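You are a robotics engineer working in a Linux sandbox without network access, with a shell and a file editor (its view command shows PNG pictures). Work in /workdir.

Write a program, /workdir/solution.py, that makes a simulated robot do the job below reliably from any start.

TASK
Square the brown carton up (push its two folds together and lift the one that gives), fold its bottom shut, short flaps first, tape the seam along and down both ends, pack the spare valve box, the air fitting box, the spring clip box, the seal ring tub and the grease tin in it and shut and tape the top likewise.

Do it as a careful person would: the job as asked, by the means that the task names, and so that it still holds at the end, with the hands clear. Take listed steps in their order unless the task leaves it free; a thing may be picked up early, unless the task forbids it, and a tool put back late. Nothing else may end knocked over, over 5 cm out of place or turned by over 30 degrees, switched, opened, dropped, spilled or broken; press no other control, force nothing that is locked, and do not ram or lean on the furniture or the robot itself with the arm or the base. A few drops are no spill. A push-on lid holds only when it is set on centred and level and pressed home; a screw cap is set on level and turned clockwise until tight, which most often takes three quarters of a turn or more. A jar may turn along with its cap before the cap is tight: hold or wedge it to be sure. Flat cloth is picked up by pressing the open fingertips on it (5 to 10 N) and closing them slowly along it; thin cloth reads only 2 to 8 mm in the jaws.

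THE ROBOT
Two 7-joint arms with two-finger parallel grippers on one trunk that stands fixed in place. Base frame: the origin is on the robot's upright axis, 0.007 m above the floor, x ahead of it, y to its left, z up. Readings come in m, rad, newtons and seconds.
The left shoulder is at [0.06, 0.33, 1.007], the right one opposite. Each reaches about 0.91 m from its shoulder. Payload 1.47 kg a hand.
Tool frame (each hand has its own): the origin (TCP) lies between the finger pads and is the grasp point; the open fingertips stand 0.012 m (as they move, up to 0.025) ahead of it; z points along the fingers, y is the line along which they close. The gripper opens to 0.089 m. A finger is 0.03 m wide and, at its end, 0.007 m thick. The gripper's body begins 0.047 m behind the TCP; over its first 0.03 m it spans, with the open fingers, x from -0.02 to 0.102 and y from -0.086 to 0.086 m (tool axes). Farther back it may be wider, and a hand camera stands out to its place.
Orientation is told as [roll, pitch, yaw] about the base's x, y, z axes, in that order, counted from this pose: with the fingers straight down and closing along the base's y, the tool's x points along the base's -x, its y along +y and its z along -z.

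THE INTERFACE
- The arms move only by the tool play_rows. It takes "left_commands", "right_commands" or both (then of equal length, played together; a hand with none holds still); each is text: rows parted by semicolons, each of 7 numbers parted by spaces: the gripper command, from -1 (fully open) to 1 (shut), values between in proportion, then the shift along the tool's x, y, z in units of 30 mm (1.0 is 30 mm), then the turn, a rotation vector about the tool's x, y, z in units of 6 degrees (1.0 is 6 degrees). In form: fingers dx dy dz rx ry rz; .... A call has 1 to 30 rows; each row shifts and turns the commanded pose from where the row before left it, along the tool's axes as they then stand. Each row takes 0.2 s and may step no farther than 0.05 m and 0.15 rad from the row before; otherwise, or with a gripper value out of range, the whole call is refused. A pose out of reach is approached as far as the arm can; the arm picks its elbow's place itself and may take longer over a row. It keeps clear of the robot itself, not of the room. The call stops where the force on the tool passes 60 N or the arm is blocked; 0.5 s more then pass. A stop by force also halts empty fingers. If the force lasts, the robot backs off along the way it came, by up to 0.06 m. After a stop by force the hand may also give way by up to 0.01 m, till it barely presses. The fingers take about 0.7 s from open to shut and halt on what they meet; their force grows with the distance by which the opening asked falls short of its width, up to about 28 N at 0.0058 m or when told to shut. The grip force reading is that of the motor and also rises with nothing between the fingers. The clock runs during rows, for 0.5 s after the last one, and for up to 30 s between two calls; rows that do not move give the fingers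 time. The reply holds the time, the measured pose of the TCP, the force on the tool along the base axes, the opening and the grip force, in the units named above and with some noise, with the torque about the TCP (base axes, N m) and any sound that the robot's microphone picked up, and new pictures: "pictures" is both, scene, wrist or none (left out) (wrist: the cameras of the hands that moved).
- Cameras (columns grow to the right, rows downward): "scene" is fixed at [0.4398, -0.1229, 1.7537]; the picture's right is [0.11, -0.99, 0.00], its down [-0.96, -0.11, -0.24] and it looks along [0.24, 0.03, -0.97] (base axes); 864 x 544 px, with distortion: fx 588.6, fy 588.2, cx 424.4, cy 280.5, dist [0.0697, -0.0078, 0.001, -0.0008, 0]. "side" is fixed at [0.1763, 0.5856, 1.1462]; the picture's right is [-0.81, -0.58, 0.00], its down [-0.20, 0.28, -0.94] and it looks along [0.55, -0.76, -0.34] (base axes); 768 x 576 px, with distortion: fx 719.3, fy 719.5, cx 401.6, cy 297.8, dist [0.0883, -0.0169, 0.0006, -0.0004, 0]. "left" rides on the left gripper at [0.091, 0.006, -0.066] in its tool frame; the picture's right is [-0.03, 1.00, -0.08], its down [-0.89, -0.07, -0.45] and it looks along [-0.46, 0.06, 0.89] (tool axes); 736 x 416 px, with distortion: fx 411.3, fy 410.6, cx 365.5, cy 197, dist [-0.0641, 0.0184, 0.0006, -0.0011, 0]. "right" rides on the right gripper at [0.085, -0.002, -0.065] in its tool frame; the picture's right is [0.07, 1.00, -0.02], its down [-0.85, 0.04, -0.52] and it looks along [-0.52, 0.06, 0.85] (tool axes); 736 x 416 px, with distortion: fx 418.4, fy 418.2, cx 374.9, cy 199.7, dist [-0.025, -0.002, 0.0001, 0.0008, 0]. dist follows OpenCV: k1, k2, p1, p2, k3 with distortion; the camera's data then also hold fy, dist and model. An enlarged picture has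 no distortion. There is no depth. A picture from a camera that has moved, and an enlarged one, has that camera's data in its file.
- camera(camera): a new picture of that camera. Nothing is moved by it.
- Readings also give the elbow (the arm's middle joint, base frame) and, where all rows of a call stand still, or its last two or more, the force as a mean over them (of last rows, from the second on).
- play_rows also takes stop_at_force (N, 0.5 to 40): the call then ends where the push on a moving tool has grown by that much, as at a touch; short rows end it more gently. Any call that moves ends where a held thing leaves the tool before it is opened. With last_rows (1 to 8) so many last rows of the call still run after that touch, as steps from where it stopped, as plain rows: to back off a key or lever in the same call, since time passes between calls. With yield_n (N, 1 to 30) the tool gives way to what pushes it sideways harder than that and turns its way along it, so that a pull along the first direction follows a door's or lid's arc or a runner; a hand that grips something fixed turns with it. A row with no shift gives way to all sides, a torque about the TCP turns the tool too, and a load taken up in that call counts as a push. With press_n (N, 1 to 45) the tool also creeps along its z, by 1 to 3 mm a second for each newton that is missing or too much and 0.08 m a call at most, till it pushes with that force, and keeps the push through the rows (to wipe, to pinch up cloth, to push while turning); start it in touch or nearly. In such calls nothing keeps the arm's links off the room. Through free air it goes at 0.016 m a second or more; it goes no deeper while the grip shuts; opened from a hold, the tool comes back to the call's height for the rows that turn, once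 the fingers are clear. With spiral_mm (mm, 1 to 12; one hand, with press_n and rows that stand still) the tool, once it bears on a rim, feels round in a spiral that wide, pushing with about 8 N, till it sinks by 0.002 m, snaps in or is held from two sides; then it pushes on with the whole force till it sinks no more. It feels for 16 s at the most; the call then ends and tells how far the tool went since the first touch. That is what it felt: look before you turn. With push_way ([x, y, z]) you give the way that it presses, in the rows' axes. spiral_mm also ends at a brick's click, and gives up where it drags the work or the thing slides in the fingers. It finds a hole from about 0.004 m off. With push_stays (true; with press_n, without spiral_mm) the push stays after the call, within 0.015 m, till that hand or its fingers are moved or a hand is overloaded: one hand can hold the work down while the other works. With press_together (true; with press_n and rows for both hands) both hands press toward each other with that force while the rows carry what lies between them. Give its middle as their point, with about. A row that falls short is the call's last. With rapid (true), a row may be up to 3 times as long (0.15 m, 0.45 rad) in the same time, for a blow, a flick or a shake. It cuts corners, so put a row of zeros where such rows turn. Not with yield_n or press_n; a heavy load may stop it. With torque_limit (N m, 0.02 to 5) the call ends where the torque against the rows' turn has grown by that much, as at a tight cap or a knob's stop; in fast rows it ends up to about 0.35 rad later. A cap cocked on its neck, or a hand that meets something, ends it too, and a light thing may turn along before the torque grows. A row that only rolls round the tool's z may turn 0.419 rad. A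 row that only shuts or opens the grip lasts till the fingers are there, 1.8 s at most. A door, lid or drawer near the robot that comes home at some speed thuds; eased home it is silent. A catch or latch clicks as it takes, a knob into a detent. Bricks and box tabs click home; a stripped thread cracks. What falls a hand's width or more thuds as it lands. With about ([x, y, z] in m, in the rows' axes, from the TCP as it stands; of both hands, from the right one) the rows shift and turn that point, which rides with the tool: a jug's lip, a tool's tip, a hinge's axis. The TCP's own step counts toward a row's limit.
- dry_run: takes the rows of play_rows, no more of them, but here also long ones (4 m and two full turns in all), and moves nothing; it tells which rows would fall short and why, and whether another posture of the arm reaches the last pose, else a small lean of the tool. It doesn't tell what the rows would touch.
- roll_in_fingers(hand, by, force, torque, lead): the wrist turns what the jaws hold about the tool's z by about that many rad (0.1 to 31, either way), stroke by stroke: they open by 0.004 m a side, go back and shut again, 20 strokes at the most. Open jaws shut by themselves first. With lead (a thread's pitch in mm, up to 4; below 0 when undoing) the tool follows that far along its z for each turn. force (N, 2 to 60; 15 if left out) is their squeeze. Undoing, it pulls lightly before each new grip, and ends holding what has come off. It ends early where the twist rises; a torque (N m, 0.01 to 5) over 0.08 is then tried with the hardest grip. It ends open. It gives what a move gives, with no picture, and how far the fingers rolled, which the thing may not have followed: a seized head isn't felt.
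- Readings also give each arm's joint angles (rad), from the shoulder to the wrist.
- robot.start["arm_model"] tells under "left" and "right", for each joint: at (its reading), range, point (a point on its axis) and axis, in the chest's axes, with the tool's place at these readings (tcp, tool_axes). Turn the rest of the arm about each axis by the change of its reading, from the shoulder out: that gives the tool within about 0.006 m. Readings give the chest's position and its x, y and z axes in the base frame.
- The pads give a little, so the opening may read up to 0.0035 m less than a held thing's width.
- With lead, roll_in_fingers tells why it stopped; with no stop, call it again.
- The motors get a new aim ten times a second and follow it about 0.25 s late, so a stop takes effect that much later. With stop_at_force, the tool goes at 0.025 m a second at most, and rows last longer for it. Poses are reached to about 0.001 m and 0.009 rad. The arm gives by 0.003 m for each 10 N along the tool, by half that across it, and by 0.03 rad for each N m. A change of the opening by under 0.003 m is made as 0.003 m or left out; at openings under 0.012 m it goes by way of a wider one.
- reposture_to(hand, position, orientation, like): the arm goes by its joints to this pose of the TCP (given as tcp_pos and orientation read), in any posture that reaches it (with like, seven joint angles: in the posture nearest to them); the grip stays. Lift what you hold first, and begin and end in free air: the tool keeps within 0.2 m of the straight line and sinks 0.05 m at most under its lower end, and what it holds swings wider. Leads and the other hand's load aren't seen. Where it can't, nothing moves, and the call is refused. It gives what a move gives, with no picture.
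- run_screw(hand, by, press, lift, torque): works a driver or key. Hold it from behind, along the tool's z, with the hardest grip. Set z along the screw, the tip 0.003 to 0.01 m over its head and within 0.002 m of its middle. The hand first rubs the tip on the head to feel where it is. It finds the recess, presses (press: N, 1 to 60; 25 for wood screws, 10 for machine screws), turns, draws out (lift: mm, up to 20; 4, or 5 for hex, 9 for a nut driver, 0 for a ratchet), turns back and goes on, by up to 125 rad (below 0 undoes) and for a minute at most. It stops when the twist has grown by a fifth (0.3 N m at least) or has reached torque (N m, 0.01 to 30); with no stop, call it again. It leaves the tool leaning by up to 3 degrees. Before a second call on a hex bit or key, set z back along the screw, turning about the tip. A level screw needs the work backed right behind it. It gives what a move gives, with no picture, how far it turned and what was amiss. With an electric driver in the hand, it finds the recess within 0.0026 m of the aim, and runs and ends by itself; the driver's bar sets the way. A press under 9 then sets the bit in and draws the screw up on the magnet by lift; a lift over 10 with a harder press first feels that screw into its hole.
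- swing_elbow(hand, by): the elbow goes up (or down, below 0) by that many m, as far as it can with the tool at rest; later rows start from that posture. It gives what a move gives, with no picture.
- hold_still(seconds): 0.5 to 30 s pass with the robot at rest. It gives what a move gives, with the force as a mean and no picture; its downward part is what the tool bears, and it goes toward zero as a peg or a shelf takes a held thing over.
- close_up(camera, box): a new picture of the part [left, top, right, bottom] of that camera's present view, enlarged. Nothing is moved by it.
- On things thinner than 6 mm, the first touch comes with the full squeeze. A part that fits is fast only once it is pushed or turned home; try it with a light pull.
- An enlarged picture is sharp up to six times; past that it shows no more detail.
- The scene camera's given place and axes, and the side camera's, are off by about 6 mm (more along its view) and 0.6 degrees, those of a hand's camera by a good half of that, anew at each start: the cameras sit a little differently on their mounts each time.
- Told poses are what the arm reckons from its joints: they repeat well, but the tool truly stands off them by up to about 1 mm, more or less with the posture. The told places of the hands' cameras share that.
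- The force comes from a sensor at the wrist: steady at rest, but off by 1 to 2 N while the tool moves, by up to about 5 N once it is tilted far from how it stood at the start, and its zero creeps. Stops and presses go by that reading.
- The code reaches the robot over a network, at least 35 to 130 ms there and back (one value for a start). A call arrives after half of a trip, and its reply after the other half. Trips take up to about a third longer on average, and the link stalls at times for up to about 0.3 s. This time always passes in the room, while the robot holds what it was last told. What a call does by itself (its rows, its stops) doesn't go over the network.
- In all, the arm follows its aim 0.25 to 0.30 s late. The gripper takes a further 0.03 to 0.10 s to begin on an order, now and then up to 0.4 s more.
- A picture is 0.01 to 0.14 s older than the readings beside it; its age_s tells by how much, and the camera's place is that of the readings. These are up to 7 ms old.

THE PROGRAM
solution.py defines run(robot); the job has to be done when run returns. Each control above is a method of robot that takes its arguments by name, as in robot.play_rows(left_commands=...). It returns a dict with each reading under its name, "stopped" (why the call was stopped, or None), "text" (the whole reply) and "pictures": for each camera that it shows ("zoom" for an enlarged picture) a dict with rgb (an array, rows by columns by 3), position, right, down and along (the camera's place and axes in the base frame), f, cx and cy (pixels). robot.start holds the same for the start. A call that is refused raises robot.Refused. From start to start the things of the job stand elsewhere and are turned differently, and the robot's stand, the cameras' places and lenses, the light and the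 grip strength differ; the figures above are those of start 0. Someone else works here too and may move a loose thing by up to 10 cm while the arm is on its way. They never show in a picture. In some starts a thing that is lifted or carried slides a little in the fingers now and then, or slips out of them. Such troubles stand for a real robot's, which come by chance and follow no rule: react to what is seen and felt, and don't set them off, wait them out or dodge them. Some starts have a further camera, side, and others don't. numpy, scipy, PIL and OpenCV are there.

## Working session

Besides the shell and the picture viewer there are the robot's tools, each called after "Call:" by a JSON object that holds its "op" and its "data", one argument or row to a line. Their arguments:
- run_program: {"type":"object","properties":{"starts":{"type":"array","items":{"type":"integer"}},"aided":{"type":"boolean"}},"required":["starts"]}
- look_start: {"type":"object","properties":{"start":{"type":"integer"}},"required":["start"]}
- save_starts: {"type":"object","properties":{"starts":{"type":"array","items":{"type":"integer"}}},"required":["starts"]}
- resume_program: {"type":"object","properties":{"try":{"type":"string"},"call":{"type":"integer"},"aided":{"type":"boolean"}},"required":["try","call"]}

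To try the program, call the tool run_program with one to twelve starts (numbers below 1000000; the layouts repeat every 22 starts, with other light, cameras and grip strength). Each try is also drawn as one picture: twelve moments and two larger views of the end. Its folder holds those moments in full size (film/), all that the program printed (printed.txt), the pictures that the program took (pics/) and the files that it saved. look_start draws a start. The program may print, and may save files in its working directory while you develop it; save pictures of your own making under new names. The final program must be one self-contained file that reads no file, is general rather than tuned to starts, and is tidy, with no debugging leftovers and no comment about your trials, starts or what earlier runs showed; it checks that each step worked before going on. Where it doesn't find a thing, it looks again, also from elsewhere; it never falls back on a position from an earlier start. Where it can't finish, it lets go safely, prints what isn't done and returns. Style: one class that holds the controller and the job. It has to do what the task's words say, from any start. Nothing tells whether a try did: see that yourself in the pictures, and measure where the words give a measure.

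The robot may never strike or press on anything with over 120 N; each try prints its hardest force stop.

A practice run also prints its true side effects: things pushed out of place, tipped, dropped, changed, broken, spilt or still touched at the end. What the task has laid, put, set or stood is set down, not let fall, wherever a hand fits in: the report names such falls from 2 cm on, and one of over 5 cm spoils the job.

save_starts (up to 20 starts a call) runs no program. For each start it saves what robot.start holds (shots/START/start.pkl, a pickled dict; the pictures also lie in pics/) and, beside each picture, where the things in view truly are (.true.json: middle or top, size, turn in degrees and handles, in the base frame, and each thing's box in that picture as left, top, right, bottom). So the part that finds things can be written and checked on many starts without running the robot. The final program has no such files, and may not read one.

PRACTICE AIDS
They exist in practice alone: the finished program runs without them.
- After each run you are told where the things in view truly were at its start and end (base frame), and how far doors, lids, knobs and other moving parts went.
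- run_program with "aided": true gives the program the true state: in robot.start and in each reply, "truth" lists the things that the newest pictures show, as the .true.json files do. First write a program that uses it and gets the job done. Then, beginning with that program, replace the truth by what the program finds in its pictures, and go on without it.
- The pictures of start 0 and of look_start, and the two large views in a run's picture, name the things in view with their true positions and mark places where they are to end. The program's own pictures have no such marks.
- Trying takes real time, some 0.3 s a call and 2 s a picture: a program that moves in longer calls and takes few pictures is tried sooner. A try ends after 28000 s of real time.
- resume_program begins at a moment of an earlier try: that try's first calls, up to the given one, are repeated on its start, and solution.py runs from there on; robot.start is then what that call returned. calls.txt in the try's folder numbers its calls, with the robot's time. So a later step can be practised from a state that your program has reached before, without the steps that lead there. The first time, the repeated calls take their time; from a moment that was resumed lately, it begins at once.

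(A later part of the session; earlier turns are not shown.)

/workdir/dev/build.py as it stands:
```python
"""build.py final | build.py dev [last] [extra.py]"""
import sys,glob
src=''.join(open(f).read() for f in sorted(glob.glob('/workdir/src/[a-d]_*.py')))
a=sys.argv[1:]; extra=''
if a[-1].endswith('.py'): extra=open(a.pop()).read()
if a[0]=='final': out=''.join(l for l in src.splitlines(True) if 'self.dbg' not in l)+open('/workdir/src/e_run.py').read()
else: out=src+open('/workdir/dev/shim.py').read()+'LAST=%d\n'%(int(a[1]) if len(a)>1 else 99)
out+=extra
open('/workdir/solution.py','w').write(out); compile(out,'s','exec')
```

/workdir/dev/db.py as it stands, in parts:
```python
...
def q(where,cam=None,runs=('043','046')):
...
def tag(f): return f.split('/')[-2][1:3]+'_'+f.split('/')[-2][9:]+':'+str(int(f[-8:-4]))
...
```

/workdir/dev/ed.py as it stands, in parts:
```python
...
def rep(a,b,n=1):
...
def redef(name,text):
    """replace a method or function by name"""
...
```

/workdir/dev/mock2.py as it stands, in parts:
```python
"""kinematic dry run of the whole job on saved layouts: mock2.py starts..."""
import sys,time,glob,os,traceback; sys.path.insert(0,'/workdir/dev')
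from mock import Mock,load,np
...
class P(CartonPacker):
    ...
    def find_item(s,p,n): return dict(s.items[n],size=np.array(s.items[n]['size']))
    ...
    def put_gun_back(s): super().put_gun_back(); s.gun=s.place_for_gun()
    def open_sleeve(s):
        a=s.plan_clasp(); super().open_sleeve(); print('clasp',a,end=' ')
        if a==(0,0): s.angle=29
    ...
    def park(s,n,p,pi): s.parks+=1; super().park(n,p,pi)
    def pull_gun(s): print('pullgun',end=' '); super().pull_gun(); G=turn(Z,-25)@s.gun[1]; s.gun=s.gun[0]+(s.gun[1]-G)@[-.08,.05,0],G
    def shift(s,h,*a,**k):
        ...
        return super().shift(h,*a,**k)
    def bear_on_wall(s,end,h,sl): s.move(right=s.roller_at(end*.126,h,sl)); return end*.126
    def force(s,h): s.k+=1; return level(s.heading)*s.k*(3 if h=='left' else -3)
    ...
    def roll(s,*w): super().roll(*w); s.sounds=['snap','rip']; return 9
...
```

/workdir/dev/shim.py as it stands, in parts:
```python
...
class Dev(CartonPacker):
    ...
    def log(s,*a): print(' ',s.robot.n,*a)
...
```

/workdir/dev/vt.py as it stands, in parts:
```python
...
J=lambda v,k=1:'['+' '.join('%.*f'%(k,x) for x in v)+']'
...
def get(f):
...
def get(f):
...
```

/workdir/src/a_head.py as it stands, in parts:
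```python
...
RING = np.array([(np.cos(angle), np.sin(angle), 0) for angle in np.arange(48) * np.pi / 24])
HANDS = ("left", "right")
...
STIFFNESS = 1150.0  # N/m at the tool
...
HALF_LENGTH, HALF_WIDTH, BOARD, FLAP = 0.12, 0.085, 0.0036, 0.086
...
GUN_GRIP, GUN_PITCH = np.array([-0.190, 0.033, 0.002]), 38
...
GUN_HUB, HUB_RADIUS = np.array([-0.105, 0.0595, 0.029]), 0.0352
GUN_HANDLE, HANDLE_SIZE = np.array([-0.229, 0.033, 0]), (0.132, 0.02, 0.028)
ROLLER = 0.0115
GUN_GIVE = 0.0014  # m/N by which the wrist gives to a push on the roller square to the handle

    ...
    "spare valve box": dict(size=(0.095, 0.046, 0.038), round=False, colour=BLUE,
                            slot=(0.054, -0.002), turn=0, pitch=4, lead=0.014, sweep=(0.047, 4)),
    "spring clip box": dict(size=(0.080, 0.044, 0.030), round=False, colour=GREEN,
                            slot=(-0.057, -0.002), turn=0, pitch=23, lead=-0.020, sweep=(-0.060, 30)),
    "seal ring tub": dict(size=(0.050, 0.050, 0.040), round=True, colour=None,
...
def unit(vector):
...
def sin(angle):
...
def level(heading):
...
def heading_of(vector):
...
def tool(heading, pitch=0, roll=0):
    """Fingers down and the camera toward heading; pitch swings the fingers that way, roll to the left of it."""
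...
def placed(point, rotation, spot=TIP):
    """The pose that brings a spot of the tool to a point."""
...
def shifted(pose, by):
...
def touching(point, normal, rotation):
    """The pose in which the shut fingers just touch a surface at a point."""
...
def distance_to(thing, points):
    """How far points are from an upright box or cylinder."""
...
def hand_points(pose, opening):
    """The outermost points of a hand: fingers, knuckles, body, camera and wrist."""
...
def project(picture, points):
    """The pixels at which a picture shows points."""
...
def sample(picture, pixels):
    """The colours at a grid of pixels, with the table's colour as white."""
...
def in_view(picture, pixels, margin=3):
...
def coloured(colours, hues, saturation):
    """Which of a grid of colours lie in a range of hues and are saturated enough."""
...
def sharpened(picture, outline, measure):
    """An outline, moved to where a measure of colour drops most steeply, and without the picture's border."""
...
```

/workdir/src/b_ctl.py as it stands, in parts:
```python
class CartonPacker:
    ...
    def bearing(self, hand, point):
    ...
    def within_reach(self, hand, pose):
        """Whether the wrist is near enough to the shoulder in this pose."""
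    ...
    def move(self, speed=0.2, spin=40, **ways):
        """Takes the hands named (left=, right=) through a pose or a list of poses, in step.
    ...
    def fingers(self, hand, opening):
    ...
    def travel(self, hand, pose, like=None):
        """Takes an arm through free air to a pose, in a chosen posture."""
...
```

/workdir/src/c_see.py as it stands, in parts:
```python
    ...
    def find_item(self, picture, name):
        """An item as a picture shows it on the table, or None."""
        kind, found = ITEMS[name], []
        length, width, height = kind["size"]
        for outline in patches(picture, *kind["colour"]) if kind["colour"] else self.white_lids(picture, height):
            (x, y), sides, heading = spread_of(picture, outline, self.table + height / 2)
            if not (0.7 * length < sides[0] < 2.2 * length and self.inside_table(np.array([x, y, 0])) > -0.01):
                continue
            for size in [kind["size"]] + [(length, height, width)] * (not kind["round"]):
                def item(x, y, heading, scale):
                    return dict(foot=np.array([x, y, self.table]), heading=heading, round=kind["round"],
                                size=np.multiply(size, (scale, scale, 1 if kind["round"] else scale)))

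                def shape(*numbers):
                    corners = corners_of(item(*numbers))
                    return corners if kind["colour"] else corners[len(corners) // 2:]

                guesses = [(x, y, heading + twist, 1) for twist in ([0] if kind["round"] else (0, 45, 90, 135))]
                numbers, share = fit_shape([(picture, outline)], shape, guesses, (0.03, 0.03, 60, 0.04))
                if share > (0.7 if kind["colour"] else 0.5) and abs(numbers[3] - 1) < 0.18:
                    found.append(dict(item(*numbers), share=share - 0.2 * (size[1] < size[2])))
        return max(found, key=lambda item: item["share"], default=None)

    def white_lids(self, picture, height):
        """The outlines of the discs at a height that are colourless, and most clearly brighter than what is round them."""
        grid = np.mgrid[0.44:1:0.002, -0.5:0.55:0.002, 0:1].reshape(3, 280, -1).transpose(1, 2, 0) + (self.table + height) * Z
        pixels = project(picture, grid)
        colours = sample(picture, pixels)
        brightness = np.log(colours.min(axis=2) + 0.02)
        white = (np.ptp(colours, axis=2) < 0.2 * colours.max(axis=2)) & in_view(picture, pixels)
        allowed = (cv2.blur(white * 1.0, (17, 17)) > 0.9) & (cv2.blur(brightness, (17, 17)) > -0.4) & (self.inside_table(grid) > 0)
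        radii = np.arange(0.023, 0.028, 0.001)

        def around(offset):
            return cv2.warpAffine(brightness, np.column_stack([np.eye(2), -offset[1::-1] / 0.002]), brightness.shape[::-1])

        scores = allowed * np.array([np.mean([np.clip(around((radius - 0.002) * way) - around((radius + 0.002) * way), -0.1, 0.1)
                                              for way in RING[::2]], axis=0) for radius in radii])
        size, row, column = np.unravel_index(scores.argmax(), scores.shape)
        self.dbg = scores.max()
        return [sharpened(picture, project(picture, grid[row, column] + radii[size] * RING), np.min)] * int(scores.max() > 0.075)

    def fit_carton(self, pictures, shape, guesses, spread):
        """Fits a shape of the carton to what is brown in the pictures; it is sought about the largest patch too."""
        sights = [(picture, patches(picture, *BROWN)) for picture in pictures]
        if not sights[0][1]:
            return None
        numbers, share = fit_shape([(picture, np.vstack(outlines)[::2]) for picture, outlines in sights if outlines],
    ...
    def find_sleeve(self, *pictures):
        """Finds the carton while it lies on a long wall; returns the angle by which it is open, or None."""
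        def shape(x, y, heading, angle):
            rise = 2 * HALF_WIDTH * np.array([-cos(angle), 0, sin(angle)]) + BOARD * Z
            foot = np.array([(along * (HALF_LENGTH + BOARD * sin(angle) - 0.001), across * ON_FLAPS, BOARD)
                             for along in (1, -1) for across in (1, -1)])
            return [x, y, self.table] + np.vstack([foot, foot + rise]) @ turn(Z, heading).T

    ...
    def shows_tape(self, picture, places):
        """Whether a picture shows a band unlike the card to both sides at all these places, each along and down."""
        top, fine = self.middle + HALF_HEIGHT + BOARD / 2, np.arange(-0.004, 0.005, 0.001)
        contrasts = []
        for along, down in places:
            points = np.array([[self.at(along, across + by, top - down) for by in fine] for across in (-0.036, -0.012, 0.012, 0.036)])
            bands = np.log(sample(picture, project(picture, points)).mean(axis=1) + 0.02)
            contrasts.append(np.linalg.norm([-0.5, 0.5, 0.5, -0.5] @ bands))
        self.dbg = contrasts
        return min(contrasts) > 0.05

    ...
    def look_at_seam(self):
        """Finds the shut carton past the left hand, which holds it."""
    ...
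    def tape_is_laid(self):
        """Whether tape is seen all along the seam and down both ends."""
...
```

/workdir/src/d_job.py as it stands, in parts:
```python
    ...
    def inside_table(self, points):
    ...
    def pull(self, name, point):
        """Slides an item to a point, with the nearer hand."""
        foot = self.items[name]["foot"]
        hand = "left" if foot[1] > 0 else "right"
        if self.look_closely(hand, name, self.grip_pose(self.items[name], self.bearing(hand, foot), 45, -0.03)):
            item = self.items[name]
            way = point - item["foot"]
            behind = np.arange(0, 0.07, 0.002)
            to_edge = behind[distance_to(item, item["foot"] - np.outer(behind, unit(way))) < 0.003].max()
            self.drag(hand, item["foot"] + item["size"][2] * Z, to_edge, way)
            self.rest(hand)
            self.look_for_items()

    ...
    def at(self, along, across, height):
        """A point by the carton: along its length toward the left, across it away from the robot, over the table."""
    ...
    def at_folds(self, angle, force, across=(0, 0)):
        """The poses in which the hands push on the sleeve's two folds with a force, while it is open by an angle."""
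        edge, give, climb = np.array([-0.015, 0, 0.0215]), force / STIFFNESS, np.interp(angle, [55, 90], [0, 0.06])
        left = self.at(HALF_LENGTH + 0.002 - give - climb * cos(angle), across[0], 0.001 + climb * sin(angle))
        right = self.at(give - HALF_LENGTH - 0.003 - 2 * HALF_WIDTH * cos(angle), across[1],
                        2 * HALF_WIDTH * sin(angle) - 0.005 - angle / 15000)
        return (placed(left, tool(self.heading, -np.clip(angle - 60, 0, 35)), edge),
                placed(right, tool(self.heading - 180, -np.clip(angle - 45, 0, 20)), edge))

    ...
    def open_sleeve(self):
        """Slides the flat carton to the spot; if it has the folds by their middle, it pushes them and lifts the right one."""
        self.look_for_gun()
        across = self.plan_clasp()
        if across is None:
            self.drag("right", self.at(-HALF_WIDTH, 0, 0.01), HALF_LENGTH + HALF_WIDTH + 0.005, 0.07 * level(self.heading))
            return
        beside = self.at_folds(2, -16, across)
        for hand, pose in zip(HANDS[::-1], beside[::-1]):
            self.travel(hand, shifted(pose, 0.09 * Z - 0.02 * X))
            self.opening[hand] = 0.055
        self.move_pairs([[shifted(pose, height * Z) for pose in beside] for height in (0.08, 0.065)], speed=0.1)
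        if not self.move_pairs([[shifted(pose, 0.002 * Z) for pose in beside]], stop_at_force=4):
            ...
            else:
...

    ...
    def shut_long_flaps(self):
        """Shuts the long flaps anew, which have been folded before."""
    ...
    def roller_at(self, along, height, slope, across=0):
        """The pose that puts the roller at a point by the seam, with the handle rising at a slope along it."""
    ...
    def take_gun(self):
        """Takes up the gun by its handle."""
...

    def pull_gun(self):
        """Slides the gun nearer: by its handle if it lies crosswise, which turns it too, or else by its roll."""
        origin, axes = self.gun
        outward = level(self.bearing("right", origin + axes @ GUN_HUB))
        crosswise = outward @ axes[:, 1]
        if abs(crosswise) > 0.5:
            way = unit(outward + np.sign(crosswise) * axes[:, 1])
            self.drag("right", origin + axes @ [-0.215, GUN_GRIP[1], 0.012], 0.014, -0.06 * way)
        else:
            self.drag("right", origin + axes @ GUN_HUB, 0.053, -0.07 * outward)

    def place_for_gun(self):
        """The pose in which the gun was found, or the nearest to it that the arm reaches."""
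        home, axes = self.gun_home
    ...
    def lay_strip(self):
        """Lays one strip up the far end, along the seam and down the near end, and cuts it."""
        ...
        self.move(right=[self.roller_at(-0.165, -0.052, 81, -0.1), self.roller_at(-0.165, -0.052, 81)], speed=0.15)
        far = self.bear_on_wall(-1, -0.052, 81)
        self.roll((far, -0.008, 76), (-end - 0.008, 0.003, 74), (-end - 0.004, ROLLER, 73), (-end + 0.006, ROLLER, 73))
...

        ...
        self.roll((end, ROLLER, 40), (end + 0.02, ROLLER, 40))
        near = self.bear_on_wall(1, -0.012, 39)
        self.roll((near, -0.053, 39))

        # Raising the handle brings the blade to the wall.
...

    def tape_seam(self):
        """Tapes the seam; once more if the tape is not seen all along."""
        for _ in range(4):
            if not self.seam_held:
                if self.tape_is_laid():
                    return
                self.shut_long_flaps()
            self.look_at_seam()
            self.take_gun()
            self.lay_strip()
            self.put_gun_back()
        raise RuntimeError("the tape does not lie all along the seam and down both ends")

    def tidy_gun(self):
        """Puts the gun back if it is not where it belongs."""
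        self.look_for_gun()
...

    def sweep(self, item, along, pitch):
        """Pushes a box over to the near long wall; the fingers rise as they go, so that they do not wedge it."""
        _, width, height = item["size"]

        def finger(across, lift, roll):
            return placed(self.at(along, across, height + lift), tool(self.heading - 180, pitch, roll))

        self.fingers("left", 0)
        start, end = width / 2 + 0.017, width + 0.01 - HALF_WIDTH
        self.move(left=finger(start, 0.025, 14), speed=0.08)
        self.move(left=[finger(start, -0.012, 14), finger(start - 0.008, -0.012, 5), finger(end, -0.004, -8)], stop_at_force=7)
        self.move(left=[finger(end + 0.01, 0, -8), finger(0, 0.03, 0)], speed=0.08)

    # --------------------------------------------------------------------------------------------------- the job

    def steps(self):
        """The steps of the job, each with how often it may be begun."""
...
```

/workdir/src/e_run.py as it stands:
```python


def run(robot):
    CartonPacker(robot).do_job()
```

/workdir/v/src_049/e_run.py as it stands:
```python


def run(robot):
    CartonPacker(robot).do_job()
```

```bash
cd /workdir && cp -r src v/src_050 && grep -h "tape True" runs/049*/log.txt runs/050*/log.txt | sed 's/.*\[//; s/\]//' | awk '{m=9; for(i=1;i<=NF;i++) if($i<m) m=$i; print (NF>3?"top":"end"), m}' | sort | awk '{c[$1]++; if(c[$1]<=8) printf "%s %s; ",$1,$2}'; echo; grep -h "tape False" runs/049*/log.txt runs/050*/log.txt; cat > /tmp/e.py <<'E'
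import sys; sys.path.insert(0,'/workdir/dev')
from ed import *
redef('white_lids','''
    def white_lids(self, picture, height):
        """The outline of the disc at a height that looks most like a white lid with lettering, if there is one."""
        grid = np.moveaxis(np.mgrid[0.44:1:0.002, -0.5:0.55:0.002, 0:1][..., 0], 0, -1) + (self.table + height) * Z
        pixels = project(picture, grid)
        colours = sample(picture, pixels)
        brightness = np.log(colours.min(axis=2) + 0.02)
        white = in_view(picture, pixels) & ~coloured(colours, (0, 360), 0.3) & ~coloured(colours, (-25, 70), 0.16)
        allowed = (cv2.blur(white * 1.0, (17, 17)) > 0.9) & (cv2.blur(brightness, (17, 17)) > -0.5)

        def around(radius):
            shifts = [np.column_stack([np.eye(2), way[1::-1] * radius / 0.002]) for way in RING[::2]]
            return np.array([cv2.warpAffine(brightness, shift, brightness.shape[::-1]) for shift in shifts])

        radii, rim = np.arange(0.023, 0.028, 0.001), around(0.021)
        steps = np.array([np.clip(around(r - 0.002) - around(r + 0.002), -0.1, 0.1).mean(axis=0) for r in radii])
        lettering = np.clip(np.median(rim, axis=0) - cv2.blur(brightness, (13, 13)), -0.15, 0.15)
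        scores = (steps + 0.25 * lettering - 0.2 * rim.std(axis=0)) * (allowed & (self.inside_table(grid) > 0))
        size, row, column = np.unravel_index(scores.argmax(), scores.shape)
        self.dbg = scores.max()
        if scores.max() < 0.082:
            return []
        return [sharpened(picture, project(picture, grid[row, column] + radii[size] * RING), np.min)]
''')
rep('''placed(right, tool(self.heading - 180, -np.clip(angle - 45, 0, 20)), edge))''','''placed(right, tool(self.heading - 180), edge))''')
rep('''        def shape(x, y, heading, angle):
            rise =''','''        def shape(x, y, heading, angle):
            angle = min(angle, 130)
            rise =''')
redef('drag','''
    def hooking(self, hand, top, to_edge, way):
        """The pose from which to drag a thing by a vector: behind its edge or, if that is too far off, on its top."""
        aside = abs(sin(self.bearing(hand, top) - heading_of(way)))
        behind = top - (to_edge + 0.009 + 0.016 * aside) * unit(way)
        for point, pitch in itertools.product((behind - 0.007 * Z, top - 0.01 * Z), (20, 35, 45, 52, 58)):
            pose = touching(point, Z, tool(self.bearing(hand, point), pitch))
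            if self.within_reach(hand, pose):
                return pose
        raise RuntimeError(f"the {hand} arm does not reach {np.round(top, 3)}")

    def drag(self, hand, pose, way, opening=0.02, press=20):
        """Lowers the fingers to a pose and slides a thing by a vector; if they land on it, they press on it."""
        self.travel(hand, shifted(pose, 0.09 * Z))
        self.opening[hand] = opening
        self.move(**{hand: shifted(pose, 0.06 * Z)}, speed=0.05)
        if self.move(**{hand: pose}, stop_at_force=3):
            if self.pose(hand)[0][2] - pose[0][2] > 0.028:
                raise RuntimeError("something is in the fingers' way")
            self.shift(hand, -press / STIFFNESS * Z, speed=0.04)
        self.shift(hand, way + 0.009 * unit(way), speed=0.07)
        self.shift(hand, 0.1 * Z)
''')
rep('''self.drag(hand, item["foot"] + item["size"][2] * Z, to_edge, way)''','''self.drag(hand, self.hooking(hand, item["foot"] + item["size"][2] * Z, to_edge, way), way, press=6)''')
redef('pull_gun','''
    def pull_gun(self):
        """Slides the gun nearer: by its handle if it lies crosswise, which turns it too, or else by its roll."""
        origin, axes = self.gun
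        outward = level(self.bearing("right", origin + axes @ GUN_HUB))
        crosswise = outward @ axes[:, 1]
        if abs(crosswise) > 0.5:
            top, to_edge = [-0.215, GUN_GRIP[1], 0.012], 0.014
            way = -0.06 * unit(outward + np.sign(crosswise) * axes[:, 1])
        else:
            top, to_edge, way = GUN_HUB, 0.053, -0.07 * outward
        self.drag("right", self.hooking("right", origin + axes @ top, to_edge, way), way)
''')
redef('plan_clasp','''
    def room_by_gun(self, pose, opening):
        """How far the right hand keeps from the gun in a pose."""
        origin, axes = self.gun
        points = np.vstack([hand_points(pose, opening), hand_points(pose, 0.4 * opening)])
        return min(distance_to(dict(foot=origin + axes @ [x, y, 0], heading=heading_of(axes[:, 0]),
                                    size=(length, width, 0.04), round=length == width), points).min()
                   for x, y, length, width in GUN_PARTS)

    def plan_clasp(self):
        """How far off its middle each hand reaches its fold of the flat carton and keeps clear of the gun, or None."""
        choices = []
        for across in itertools.product((0, -0.04, 0.04, -0.07, 0.07, -0.1, 0.1), repeat=2):
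            poses = self.at_folds(2, -16, across)
            room = self.room_by_gun(poses[1], 0.055)
            if np.ptp(across) < 0.15 and room > 0.003 and all(map(self.within_reach, HANDS, poses)):
                choices.append((min(room, 0.009) - 0.001 * (np.abs(across).sum() + 2 * np.ptp(across)), across))
        return max(choices)[1] if choices else None

    def nudge_sleeve(self):
        """Slides the flat carton away from the gun: by its right fold if the shut fingers fit in, else by its face."""
        fold = -HALF_LENGTH - 2 * HALF_WIDTH
        places = [(fold - 0.015, across) for across in sorted(np.linspace(-0.12, 0.12, 13), key=abs)]
        choices = [*itertools.product((0.012, 0.003), places), (0, (fold + 0.12, 0))]
        for (room, place), pitch in itertools.product(choices, (0, 15, 30, 45)):
            pose = touching(self.at(*place, 0.002), Z, tool(self.heading - 90, pitch))
            if self.within_reach("right", shifted(pose, 0.09 * Z)) and self.room_by_gun(pose, 0) > room:
                self.drag("right", pose, 0.045 * level(self.heading), opening=0)
                return
        raise RuntimeError("the flat carton cannot be reached")
''')
rep('''            self.drag("right", self.at(-HALF_WIDTH, 0, 0.01), HALF_LENGTH + HALF_WIDTH + 0.005, 0.07 * level(self.heading))
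''','''            self.nudge_sleeve()
''')
rep('''ROLLER = 0.0115
''','''GUN_PARTS = (-0.105, 0.06, 0.11, 0.11), (-0.15, 0.033, 0.3, 0.022), (-0.08, 0.012, 0.19, 0.05)  # x, y, length, width
ROLLER = 0.0115
''')
redef('bear_on_wall','''
    def roll_on_wall(self, end, slope, *heights):
        """Presses the roller on the near (1) or far (-1) wall at height after height; returns the along aimed at."""
        along = end * (HALF_LENGTH + BOARD + ROLLER + 0.012)
        self.move(right=self.roller_at(along, heights[0], slope), speed=0.1)
        self.gun_weight, opening, push = self.force("right"), self.now["right_opening"], 0
        for height in heights:
            for _ in range(8):
                along -= end * np.clip((6.5 - push) * (1 / STIFFNESS + GUN_GIVE * sin(slope) ** 2), -0.004, 0.012)
                self.roll((along, height, slope))
                push = end * (self.force("right") - self.gun_weight) @ level(self.heading)
                pried = self.now["right_opening"] > opening + 0.0009  # a weak grip passes on no more
                if push > (4.3 if pried else 5.7):
                    break
            else:
                raise RuntimeError("the roller did not bear on the carton's end")
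        return along
''')
rep('far = self.bear_on_wall(-1, -0.052, 81)','far = self.roll_on_wall(-1, 81, -0.052)')
rep('''        near = self.bear_on_wall(1, -0.012, 39)
        self.roll((near, -0.053, 39))
''','''        near = self.roll_on_wall(1, 39, -0.012, -0.033, -0.053)
''')
rep('''slot=(0.054, -0.002), turn=0, pitch=4, lead=0.014, sweep=(0.047, 4))''','''slot=(0.059, -0.002), turn=0, pitch=4, lead=0.018, sweep=(0.049, 3))''')
rep('''slot=(-0.057, -0.002), turn=0, pitch=23, lead=-0.020, sweep=(-0.060, 30))''','''slot=(-0.047, -0.002), turn=0, pitch=18, lead=-0.018, sweep=(-0.049, 22))''')
redef('sweep','''
    def sweep(self, item, along, pitch):
        """Pushes a box over to the near long wall; the fingers rise as they go, so that they do not wedge it."""
        _, width, height = item["size"]

        def finger(across, lift, roll):
            point = self.at(along, across, height + lift + 0.0155 * sin(pitch))
            return placed(point, tool(self.heading - 180, pitch, roll))

        self.fingers("left", 0)
        start, end = width / 2 + 0.015, width + 0.01 - HALF_WIDTH
        self.move(left=finger(start, 0.022, 11), speed=0.08)
        self.move(left=[finger(start, -0.008, 11), finger(start - 0.008, -0.008, 4), finger(end, -0.002, -8)],
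                  stop_at_force=7)
        self.move(left=[finger(end + 0.01, 0.002, -8), finger(0, 0.025, 0)], speed=0.08)
''')
E
python3 /tmp/e.py; cat dev/mall.sh; wc -l dev/mock2.py
```

```text
end 0.12; end 0.13; end 0.13; end 0.14; end 0.14; end 0.14; end 0.14; end 0.15; top 0.10; top 0.10; top 0.10; top 0.11; top 0.12; top 0.12; top 0.12; top 0.12; 
  260 tape False [0.23 0.02 0.01 0.01 0.02 0.02 0.01 0.03 0.01 0.03 0.05 0.03]
  263 tape False [0.24 0.01 0.01 0.01 0.01 0.03 0.04 0.02 0.01 0.01 0.02 0.01]
  471 tape False [0.22 0.27 0.35 0.32 0.02 0.03 0.02 0.23 0.17 0.16 0.16 0.20]
  312 tape False [0.26 0.02 0.02 0.01 0.02 0.01 0.03 0.01 0.03 0.04 0.01 0.03]
  613 tape False [0.96 0.97 0.05]
#!/bin/bash
# mall.sh nsteps [from to]
cd /workdir; export OMP_NUM_THREADS=1; a=${2:-0}; b=${3:-21}; (python3 dev/mock2.py $1 $(seq $a 2 $b) > /tmp/m1 2>&1 & python3 dev/mock2.py $1 $(seq $((a+1)) 2 $b) > /tmp/m2 2>&1; wait); cat /tmp/m1 /tmp/m2 | cut -c1-190
69 dev/mock2.py
```

```bash
cd /workdir && cat > /tmp/e.py <<'E'
import sys; sys.path.insert(0,'/workdir/dev')
from ed import *
rep('return min(contrasts) > 0.05','return min(contrasts) > 0.065')
redef('tape_seam','''
    def tape_seam(self):
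        """Tapes the seam; once more if the tape is not seen all along."""
        strips = 0
        while self.seam_held or not self.tape_is_laid():
            if strips == 2:
                raise RuntimeError("the tape does not lie all along the seam and down both ends")
            if not self.seam_held:
                self.shut_long_flaps()
            self.look_at_seam()
            self.take_gun()
            self.lay_strip()
            self.put_gun_back()
            strips += 1
''')
E
python3 /tmp/e.py; cat > dev/t22.py <<'E'
import sys; sys.path.insert(0,'dev')
from vt import *
from multiprocessing import Pool
cv2.setNumThreads(1)
N='seal ring tub'
def job(f):
    d=get(f); s=d['s']; p=d['pic']
    c=np.array(d['T'][N]['centre'][:2]) if N in d['T'] else s.items[N]['foot'][:2] if N in s.items else None
    if N in s.packed: c=np.array([9,9.])
    if c is None: return
    vis=in_view(p,project(p,np.array([*c,s.table+.04])+.03*RING)).all()
    it=s.find_item(p,N)
    return tag(f),d['where'][:9],vis,float(s.dbg),it and np.linalg.norm(it['foot'][:2]-c),it and J(it['foot'][:2],3)
fs=[f for f in q('look_for_items','left',sys.argv[1:])+q('^look_closely:','left',sys.argv[1:]) if '050_start131' not in f]
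with Pool(2) as P: R=[r for r in P.map(job,fs) if r]
print(len(R),'missed',[(r[0],r[1][5:],round(r[3],3)) for r in R if r[2] and r[4] is None]); print('false',[(r[0],round(r[3],3),round(float(r[4]),3),r[5]) for r in R if r[4] and r[4]>.008])
E
time OMP_NUM_THREADS=1 python3 dev/t22.py 049 050; cat dev/mock2.py | head -70
```

```text
469 missed [('50_129:66', 'for_', 0.039), ('50_129:79', 'for_', 0.038), ('49_111:68', 'clos', 0.037), ('49_111:354', 'clos', 0.037), ('49_116:398', 'clos', 0.039), ('50_127:49', 'clos', 0.053), ('50_127:285', 'clos', 0.047), ('50_136:62', 'clos', 0.039)]
false [('49_111:389', 0.134, 12.3, '[0.658 -0.039]'), ('49_111:406', 0.134, 12.3, '[0.658 -0.039]'), ('49_112:447', 0.096, 12.371, '[0.608 -0.089]'), ('49_112:464', 0.095, 12.372, '[0.607 -0.089]'), ('49_113:351', 0.136, 12.309, '[0.644 -0.038]'), ('49_113:368', 0.136, 12.31, '[0.644 -0.039]'), ('49_116:450', 0.1, 12.369, '[0.608 -0.088]'), ('49_116:467', 0.098, 12.37, '[0.608 -0.088]'), ('49_117:345', 0.117, 12.358, '[0.616 -0.079]'), ('49_117:362', 0.109, 12.357, '[0.616 -0.078]'), ('49_120:363', 0.135, 12.311, '[0.643 -0.040]'), ('49_120:380', 0.135, 12.311, '[0.644 -0.040]'), ('49_122:358', 0.135, 12.344, '[0.624 -0.067]'), ('49_122:375', 0.133, 12.344, '[0.624 -0.067]'), ('49_123:356', 0.129, 12.352, '[0.619 -0.075]'), ('49_123:375', 0.13, 12.352, '[0.619 -0.074]'), ('49_124:483', 0.133, 12.367, '[0.611 -0.086]'), ('49_124:500', 0.134, 12.367, '[0.611 -0.087]'), ('50_125:326', 0.127, 12.311, '[0.642 -0.039]'), ('50_125:343', 0.123, 12.311, '[0.643 -0.040]'), ('50_126:352', 0.132, 0.588, '[0.696 0.290]'), ('50_126:371', 0.136, 12.325, '[0.637 -0.053]'), ('50_126:388', 0.136, 12.324, '[0.637 -0.052]'), ('50_127:341', 0.134, 12.298, '[0.658 -0.036]'), ('50_127:358', 0.131, 12.298, '[0.658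 -0.036]'), ('50_128:788', 0.109, 12.364, '[0.612 -0.083]'), ('50_129:357', 0.113, 0.601, '[0.792 0.305]'), ('50_129:373', 0.111, 0.601, '[0.792 0.305]'), ('50_129:392', 0.136, 12.31, '[0.644 -0.040]'), ('50_129:409', 0.136, 12.31, '[0.644 -0.039]'), ('50_130:357', 0.112, 12.356, '[0.617 -0.077]'), ('50_130:374', 0.107, 12.355, '[0.617 -0.076]'), ('50_134:76', 0.085, 0.014, '[0.833 -0.064]'), ('50_134:78', 0.11, 0.013, '[0.834 -0.065]'), ('50_134:82', 0.117, 0.013, '[0.834 -0.064]'), ('50_134:144', 0.104, 0.086, '[0.755 -0.028]'), ('50_134:146', 0.115, 0.086, '[0.755 -0.028]'), ('50_136:342', 0.119, 12.361, '[0.613 -0.080]'), ('50_136:361', 0.116, 12.361, '[0.613 -0.080]'), ('50_146:368', 0.136, 12.369, '[0.610 -0.088]'), ('50_146:387', 0.136, 12.368, '[0.611 -0.088]')]
"""kinematic dry run of the whole job on saved layouts: mock2.py starts..."""
import sys,time,glob,os,traceback; sys.path.insert(0,'/workdir/dev')
from mock import Mock,load,np
from cap import balls,gap
exec(''.join(open(f).read() for f in sorted(glob.glob('/workdir/src/[a-d]_*.py'))))
# front edge x at y=0, slope deg, left edge y at x=.6
E={0:(.495,2,.47),1:(.52,5,.47),2:(.485,-4,.40),3:(.49,0,.42),4:(.495,0,.44),5:(.545,-2,.42),6:(.485,3,.45),7:(.48,5,.36),8:(.475,3,.5),9:(.51,-4,.38),10:(.50,7,.45),11:(.495,-5,.30),12:(.48,5,.46),13:(.485,-6,.35),14:(.465,-6,.37),15:(.51,6,.5),16:(.495,-4,.48),17:(.53,4,.49),18:(.48,1,.44),19:(.525,3,.45),20:(.485,7,.48),21:(.48,4,.44)}
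class M(Mock):
    worst=(9,); marg=(9,)
    def check(s):
        w='<'.join('%s:%d'%(f.name,f.lineno) for f in traceback.extract_stack()[::-1] if f.name not in('check','play_rows','reposture_to','call','move','shift','move_pairs','reposture','travel'))[:50]
        s.worst=min(s.worst,(round(gap(balls('left',s.q['left']),balls('right',s.q['right'])),3),w)); s.marg=min(s.marg,*[(round(s.A[h].margin(s.q[h]),2),h,w) for h in s.q])
    def play_rows(s,**k):
        r=super().play_rows(**k); s.check()
        if 'reach' in r['text']: print('   ',r['text'])
        return r
    def reposture_to(s,**k): r=super().reposture_to(**k); s.t+=3; s.check(); return r
class P(CartonPacker):
    def picture(s,c,**k): return None
    def calibrate(s,h):
        if h=='left': s.survey(None)
    def find_edges(s,p): x,a,y=np.add(E[N%22],np.random.default_rng(N).normal(0,1,3)*[.008,1,.012]*(N>21)); s.edges=[(level(a),x*cos(a)),(level(a-90),level(a-90)@[.6,y,0])]
    def survey(s,p):
        s.table=TH['grease tin']['foot_top_z'][0]
        for n in ITEMS: t=TH[n]; s.items[n]=dict(foot=np.array([*t['centre'][:2],s.table]),heading=t['yaw'],size=tuple(t['size']),round=ITEMS[n]['round'])
        t=TH['brown carton']; s.foot=np.array([*t['centre'][:2],s.table]); s.heading=t['yaw']+180; s.angle=2
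        rg=np.random.default_rng(N)
        for _ in range(99*(N>21)):
            n=rg.choice(list(ITEMS)); it=dict(s.items[n],foot=s.items[n]['foot']+rg.uniform(.05,.1)*level(rg.uniform(0,360))); o=outline_of(it)
            if s.inside_table(o).min()>.01 and min(distance_to(t,o).min() for t in s.others(n)+[s.flat_carton()])>.012: s.items[n]=it; break
        x,y,a={1:(.87,-.55,20),8:(.78,-.53,60),11:(.69,-.72,60),17:(.86,-.5,70),15:(.83,-.53,-20),13:(.7,-.71,-30),2:(.72,-.66,-35),10:(.86,-.5,25)}.get(N%22,(.78,-.57,-20))
        G=turn(Z,a); s.gun=s.gun_home=np.array([x,y,s.table+.054])-G@GUN_HUB,G
    def find_item(s,p,n): return dict(s.items[n],size=np.array(s.items[n]['size']))
    def find_sleeve(s,*p): return s.angle
    def find_carton(s,*a,**k): return 0
    def find_gun(s,p): return s.gun
    def find_gun_in_hand(s,p): return np.array([0,0,0,7.*s.holding['right']])
    def shows_tape(s,*a): return True
    def has_hold(s,h): return True
    def drag(s,h,top,e,way):
        super().drag(h,top,e,way)
        if e>.15: s.foot=s.foot+way; print('dragcarton',end=' ')
    def put_gun_back(s): super().put_gun_back(); s.gun=s.place_for_gun()
    def open_sleeve(s):
        a=s.plan_clasp(); super().open_sleeve(); print('clasp',a,end=' ')
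        if a==(0,0): s.angle=29
    def set_creases(s): super().set_creases(); s.angle=85
    def pull(s,n,pt): print('pull',n.split()[1],round(np.linalg.norm(pt-s.items[n]['foot']),2),end=' '); super().pull(n,pt); s.items[n]['foot']=pt
    def park(s,n,p,pi): s.parks+=1; super().park(n,p,pi)
    def pull_gun(s): print('pullgun',end=' '); super().pull_gun(); G=turn(Z,-25)@s.gun[1]; s.gun=s.gun[0]+(s.gun[1]-G)@[-.08,.05,0],G
    def shift(s,h,*a,**k):
        if 'stop_at_force' in k: super().shift(h,a[0]*.45); return True
        return super().shift(h,*a,**k)
    def bear_on_wall(s,end,h,sl): s.move(right=s.roller_at(end*.126,h,sl)); return end*.126
    def force(s,h): s.k+=1; return level(s.heading)*s.k*(3 if h=='left' else -3)
    def hold_seam(s): s.seam_held=True
    def roll_on_seam(s,h,*st):
        for a,sl in st: s.roll((a,h,sl))
        return h
    def grip(s,i): s.holding['left']=True
    def roll(s,*w): super().roll(*w); s.sounds=['snap','rip']; return 9
for N in map(int,sys.argv[2:]):
    m=M(N%22); TH=load(N%22)[1]; s=P(m); s.k=0; s.parks=0; t0=time.time()
    try:
        for name,step,_ in s.steps()[:int(sys.argv[1])]: step()
        for h in HANDS: s.let_go(h)
        print(N,'ok',end=' ')
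    except RuntimeError as e: print(N,'FAIL',name,e,['%s:%d'%(f.name,f.lineno) for f in traceback.extract_tb(e.__traceback__)][1:5],end=' ')
    print('t %.0f cpu %.0f parks'%(m.t,time.time()-t0),s.parks,*m.worst[:2 if m.worst[0]<.005 else 1],*m.marg[:3 if m.marg[0]<.12 else 1])
real	1m50.554s
user	3m16.303s
sys	0m15.100s
```

```bash
cd /workdir && python3 - <<'E'
s=open('dev/mock2.py').read()
s=s.replace('''    def drag(s,h,top,e,way):
        super().drag(h,top,e,way)
        if e>.15: s.foot=s.foot+way; print('dragcarton',end=' ')
''','''    def nudge_sleeve(s): super().nudge_sleeve(); s.foot=s.foot+.04*level(s.heading); print('nudge',end=' ')
''').replace('def bear_on_wall(s,end,h,sl): s.move(right=s.roller_at(end*.126,h,sl)); return end*.126','def roll_on_wall(s,end,sl,*H): s.move(right=[s.roller_at(end*.126,h,sl) for h in H]); return end*.126')
open('dev/mock2.py','w').write(s)
E
time dev/mall.sh 10; python3 dev/build.py dev
```

```text
pull valve 0.08 clasp (0, 0) 0 ok t 619 cpu 2 parks 3 0.018 0.48
pull ring 0.09 clasp (-0.04, 0) clasp (0, 0) 2 ok t 658 cpu 2 parks 4 0.018 0.45
clasp (-0.04, -0.04) clasp (0, 0) 4 ok t 627 cpu 2 parks 3 0.018 0.47
pull valve 0.13 clasp (-0.1, -0.1) clasp (0, 0) 6 ok t 643 cpu 2 parks 3 0.018 0.46
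pull fitting 0.04 clasp (-0.07, -0.07) clasp (0, 0) pullgun pullgun 8 ok t 664 cpu 2 parks 3 0.018 0.45
clasp (-0.04, -0.04) clasp (0, 0)    !jump left 3 [-1.34 -0.24  1.81  2.33 -0.94 -0.22  1.08] [-0.78 -0.07  1.29  2.31 -1.13 -0.06  1.17]
   !jump left 4 [-0.78 -0.07  1.29  2.31 -1.13 -0.06  1.17] [ 0.08 -0.14  0.5   2.4  -0.61 -0.01  0.7 ]
10 ok t 653 cpu 2 parks 5 0.018 0.51
clasp (0, 0) 12 ok t 593 cpu 2 parks 2 0.018 0.46
pull valve 0.2 clasp (-0.04, -0.04) clasp (0, 0) 14 ok t 656 cpu 2 parks 4 0.017 0.31
clasp (-0.07, -0.07) clasp (0, 0) 16 ok t 658 cpu 2 parks 5 0.017 0.46
clasp (-0.04, -0.04) clasp (0, 0) 18 ok t 627 cpu 2 parks 3 0.018 0.39
pull clip 0.12 clasp (0, 0) 20 ok t 604 cpu 2 parks 2 0.017 0.47
clasp (-0.04, -0.04) clasp (0, 0) 1 ok t 639 cpu 2 parks 4 0.017 0.26
pull clip 0.14 clasp (0, 0) 3 ok t 636 cpu 2 parks 4 0.018 0.46
clasp (0, 0)    !jump left 4 [-0.22  0.11  0.7   2.19 -1.41  0.01  1.33] [-0.19 -0.04  0.71  2.32 -0.66 -0.03  0.68]
    right hand out of reach row 9 err 0.021 q [ 0.15  0.01  0.37  2.24 -0.71 -0.04  3.03]
5 FAIL tape the top a pose was out of reach ['tape_seam:1470', 'lay_strip:1445', 'roll_on_seam:56', 'roll:59'] t 564 cpu 2 parks 3 0.018 0.08 right roll:1427<roll:59<roll_on_seam:56<lay_stri
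nudge clasp None nudge clasp None clasp (-0.07, -0.07) clasp (0, 0) 7 ok t 669 cpu 2 parks 4 0.018 0.46
pull valve 0.22 9 FAIL make room the right arm does not reach [ 0.889 -0.028  0.801] ['make_room:937', 'rearrange:948', 'pull:46', 'pull:982'] t 66 cpu 0 parks 3 0.316 0.74
pull clip 0.15 clasp (-0.1, -0.1) clasp (0, 0) pullgun pullgun 11 ok t 711 cpu 3 parks 6 0.018 0.46
clasp (-0.04, -0.04) clasp (0, 0) 13 ok t 644 cpu 2 parks 4 0.018 0.45
clasp (-0.1, -0.1) clasp (0, 0)    !jump left 1 [ 0.07  0.11  0.45  2.17 -1.31  0.02  1.27] [ 0.03 -0.01  0.5   2.27 -0.81  0.01  0.82]
   !jump left 3 [-1.4  -0.19  1.89  2.37 -0.68 -0.22  0.8 ] [-0.79 -0.08  1.29  2.35 -0.89 -0.09  0.93]
   !jump left 4 [-0.79 -0.08  1.29  2.35 -0.89 -0.09  0.93] [ 0.12 -0.13  0.45  2.4  -0.5  -0.02  0.57]
15 ok t 625 cpu 2 parks 3 0.018 0.43
pull clip 0.07 clasp (0, 0)    !jump left 2 [-0.05  0.08  0.56  2.19 -1.04  0.02  1.  ] [-0.05 -0.03  0.61  2.27 -0.47  0.03  0.51]
pullgun pullgun pullgun     right hand out of reach row 9 err 0.019 q [-0.38 -0.02  0.92  2.27 -0.68 -0.05  3.03]
17 FAIL tape the top a pose was out of reach ['tape_seam:1470', 'lay_strip:1445', 'roll_on_seam:56', 'roll:59'] t 608 cpu 2 parks 3 0.018 0.03 right roll:1427<roll:59<roll_on_seam:56<lay_str
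clasp (-0.04, -0.04) clasp (0, 0) 19 ok t 627 cpu 2 parks 3 0.017 0.09 right roll_on_wall:52<lay_strip:1449<tape_seam:1470<<mod
clasp (0, 0) 21 ok t 607 cpu 2 parks 3 0.017 0.45
real	0m22.334s
user	0m42.079s
sys	0m0.409s
```

```bash
cd /workdir && cat > /tmp/e.py <<'E'
import sys; sys.path.insert(0,'/workdir/dev')
from ed import *
redef('hooking','''
    def hooking(self, hand, top, to_edge, way):
        """The pose from which to drag a thing by a vector: behind its edge or, if that is too far off, on its top."""
        aside = abs(sin(self.bearing(hand, top) - heading_of(way)))
        behind = top - (to_edge + 0.009 + 0.016 * aside) * unit(way)
        poses = [touching(point, Z, tool(self.bearing(hand, point), pitch))
                 for point in (behind - 0.007 * Z, top - 0.01 * Z) for pitch in (20, 35, 45, 52, 58)]
        return next((pose for pose in poses if self.within_reach(hand, pose)), poses[-1])
''')
E
python3 /tmp/e.py; python3 dev/build.py dev; for r in 048_start115 050_start127 050_start129 050_start125; do echo $r; grep "roll:\|bear_on" runs/$r/trace.txt | tail -16 | head -10 | sed 's/.* r p\[/[/; s/F\[.*q/ /; s/\] [a-z].*/]/' | awk 'NR%2==0' ; done; grep -h "drag" runs/049_start119/trace.txt | cut -c1-150
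```

```text
048_start115
[769 -98 1054]  [-0.3 0.6 0.8 1.6 0.4 0.3 1.8] 
[690 -51 1059]  [-0.4 0.4 0.9 1.9 0.6 0.2 1.7]
[564 22 1043]  [-0.5 0.2 1.2 2.2 0.8 -0.3 1.6]
[454 84 1018]  [0.2 0.3 1.0 2.3 1.0 -0.9 1.4]
[458 82 991]  [0.2 0.4 1.0 2.3 0.9 -1.0 1.4] 
050_start127
[659 -48 1063]  [-0.5 0.3 1.0 2.0 0.6 0.2 1.8]
[536 27 1050]  [-0.7 0.1 1.5 2.3 1.0 -0.2 1.6]
[457 76 1021]  [0.1 0.3 1.1 2.3 1.1 -0.9 1.4]
[429 94 1019]  [0.2 0.3 1.1 2.3 1.1 -1.0 1.3]
[431 92 992]  [0.3 0.4 1.0 2.3 1.0 -1.1 1.4]
050_start129
[727 -89 1073]  [-0.3 0.4 0.7 1.7 0.3 0.4 2.0]
[654 -47 1073]  [-0.3 0.2 0.8 1.9 0.4 0.3 2.0]
[528 23 1059]  [-0.3 -0.1 1.0 2.3 0.3 -0.0 2.3]
[418 84 1028]  [-0.5 -0.7 1.5 2.5 0.4 -0.2 2.5]
[420 83 1002]  [-0.6 -0.7 1.6 2.5 0.4 -0.3 2.6]
050_start125
[727 -84 1076]  [-0.3 0.4 0.7 1.6 0.3 0.5 1.9]
[650 -48 1076]  [-0.4 0.2 0.9 1.9 0.5 0.4 1.9]
[520 12 1061]  [-0.3 -0.2 1.0 2.3 1.0 0.0 1.6]
[435 52 1030]  [-0.4 -0.3 1.5 2.5 1.0 -0.4 1.7] 
[400 69 1004]  [-0.5 -0.4 1.7 2.5 1.1 -0.5 1.8] 
91 143 travel:484<drag:512<pull:966 r p[878 -32 916] F[-0.5 -0.4 0.0] o88.7/0 q[0.4 1.1 -0.0 1.0 0.0 0.0 -0.0] 
92 144 drag:514<pull:966<rearrange:932 r p[879 -31 844] F[0.0 -0.5 0.2] o19.9/0 q[0.4 1.3 -0.0 0.9 0.0 -0.1 -0.0] 
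93 146 drag:515<pull:966<rearrange:932 r p[880 -30 828] F[0.1 -0.5 1.0] o19.9/0 q[0.4 1.3 -0.0 0.8 0.0 -0.1 -0.0]  TOUCH
94 147 drag:516<pull:966<rearrange:932 r p[880 -30 828] F[-8.1 -3.3 17.1] o19.9/0 q[0.4 1.4 -0.0 0.8 0.0 -0.1 -0.0] 
95 151 drag:517<pull:966<rearrange:932 r p[652 18 807] F[0.0 -1.0 -0.1] o19.9/0 q[0.8 0.8 -0.2 2.0 0.3 -0.6 0.0] 
96 152 drag:518<pull:966<rearrange:932 r p[652 18 906] F[-0.2 -0.5 0.3] o19.9/0 q[0.9 0.6 -0.3 2.0 0.4 -0.5 -0.1] 
103 165 travel:484<drag:512<pull:966 r p[846 -26 915] F[-0.3 -0.5 0.1] o88.3/0 q[0.4 1.0 0.0 1.0 0.0 0.3 0.0] 
104 166 drag:514<pull:966<rearrange:932 r p[845 -25 844] F[0.1 -0.3 0.1] o20.3/0 q[0.4 1.1 -0.0 1.0 -0.0 0.2 0.0] 
105 167 drag:515<pull:966<rearrange:932 r p[846 -25 838] F[0.5 -0.5 1.3] o20.3/0 q[0.4 1.1 -0.0 1.0 -0.0 0.2 0.0]  TOUCH
106 168 drag:516<pull:966<rearrange:932 r p[848 -24 837] F[-7.9 -3.3 18.5] o20.7/2 q[0.4 1.1 0.0 1.0 -0.0 0.2 0.0] 
107 172 drag:517<pull:966<rearrange:932 r p[654 19 816] F[0.1 -0.6 0.4] o20.3/0 q[0.8 0.7 -0.3 1.9 0.1 -0.3 0.2] 
108 174 drag:518<pull:966<rearrange:932 r p[654 19 916] F[-0.1 -0.8 0.4] o20.3/0 q[0.9 0.5 -0.4 2.0 0.1 -0.1 0.2] 
115 186 travel:484<drag:512<pull:966 r p[848 -26 914] F[0.0 -1.1 0.3] o88.7/0 q[0.4 1.0 0.0 1.0 -0.0 0.3 -0.0] 
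116 187 drag:514<pull:966<rearrange:932 r p[848 -26 845] F[0.1 -0.7 0.1] o19.6/0 q[0.4 1.1 0.0 1.0 -0.0 0.2 0.0] 
117 189 drag:515<pull:966<rearrange:932 r p[849 -25 838] F[-0.3 -1.0 1.1] o19.6/0 q[0.4 1.1 0.0 1.0 -0.0 0.2 0.0]  TOUCH
118 190 drag:516<pull:966<rearrange:932 r p[850 -25 838] F[-7.9 -4.7 18.3] o19.9/1 q[0.4 1.1 -0.0 1.0 -0.0 0.2 0.0] 
119 194 drag:517<pull:966<rearrange:932 r p[656 21 818] F[0.2 -1.0 0.5] o19.6/0 q[0.8 0.7 -0.3 1.9 0.1 -0.2 0.2] 
120 196 drag:518<pull:966<rearrange:932 r p[656 22 918] F[-0.1 -0.8 0.1] o19.6/0 q[0.9 0.5 -0.4 1.9 0.1 -0.0 0.2] 
127 208 travel:484<drag:512<pull:966 r p[879 -40 908] F[-0.1 -0.8 0.1] o88.7/0 q[0.3 1.1 -0.0 1.0 0.0 0.0 -0.0] 
128 209 drag:514<pull:966<rearrange:932 r p[879 -41 838] F[-0.1 -0.6 0.2] o19.6/0 q[0.3 1.3 0.0 0.9 0.0 -0.1 -0.0] 
129 211 drag:515<pull:966<rearrange:932 r p[879 -41 819] F[-0.2 -0.9 0.6] o19.6/0 q[0.3 1.3 0.0 0.9 0.0 -0.1 -0.0] 
130 213 drag:517<pull:966<rearrange:932 r p[759 2 821] F[1.4 -1.6 3.3] o19.6/0 q[0.6 1.0 -0.2 1.6 0.2 -0.4 0.0] 
131 215 drag:518<pull:966<rearrange:932 r p[758 3 918] F[-0.2 -1.0 0.4] o19.6/0 q[0.7 0.8 -0.2 1.7 0.2 -0.3 0.0] 
```

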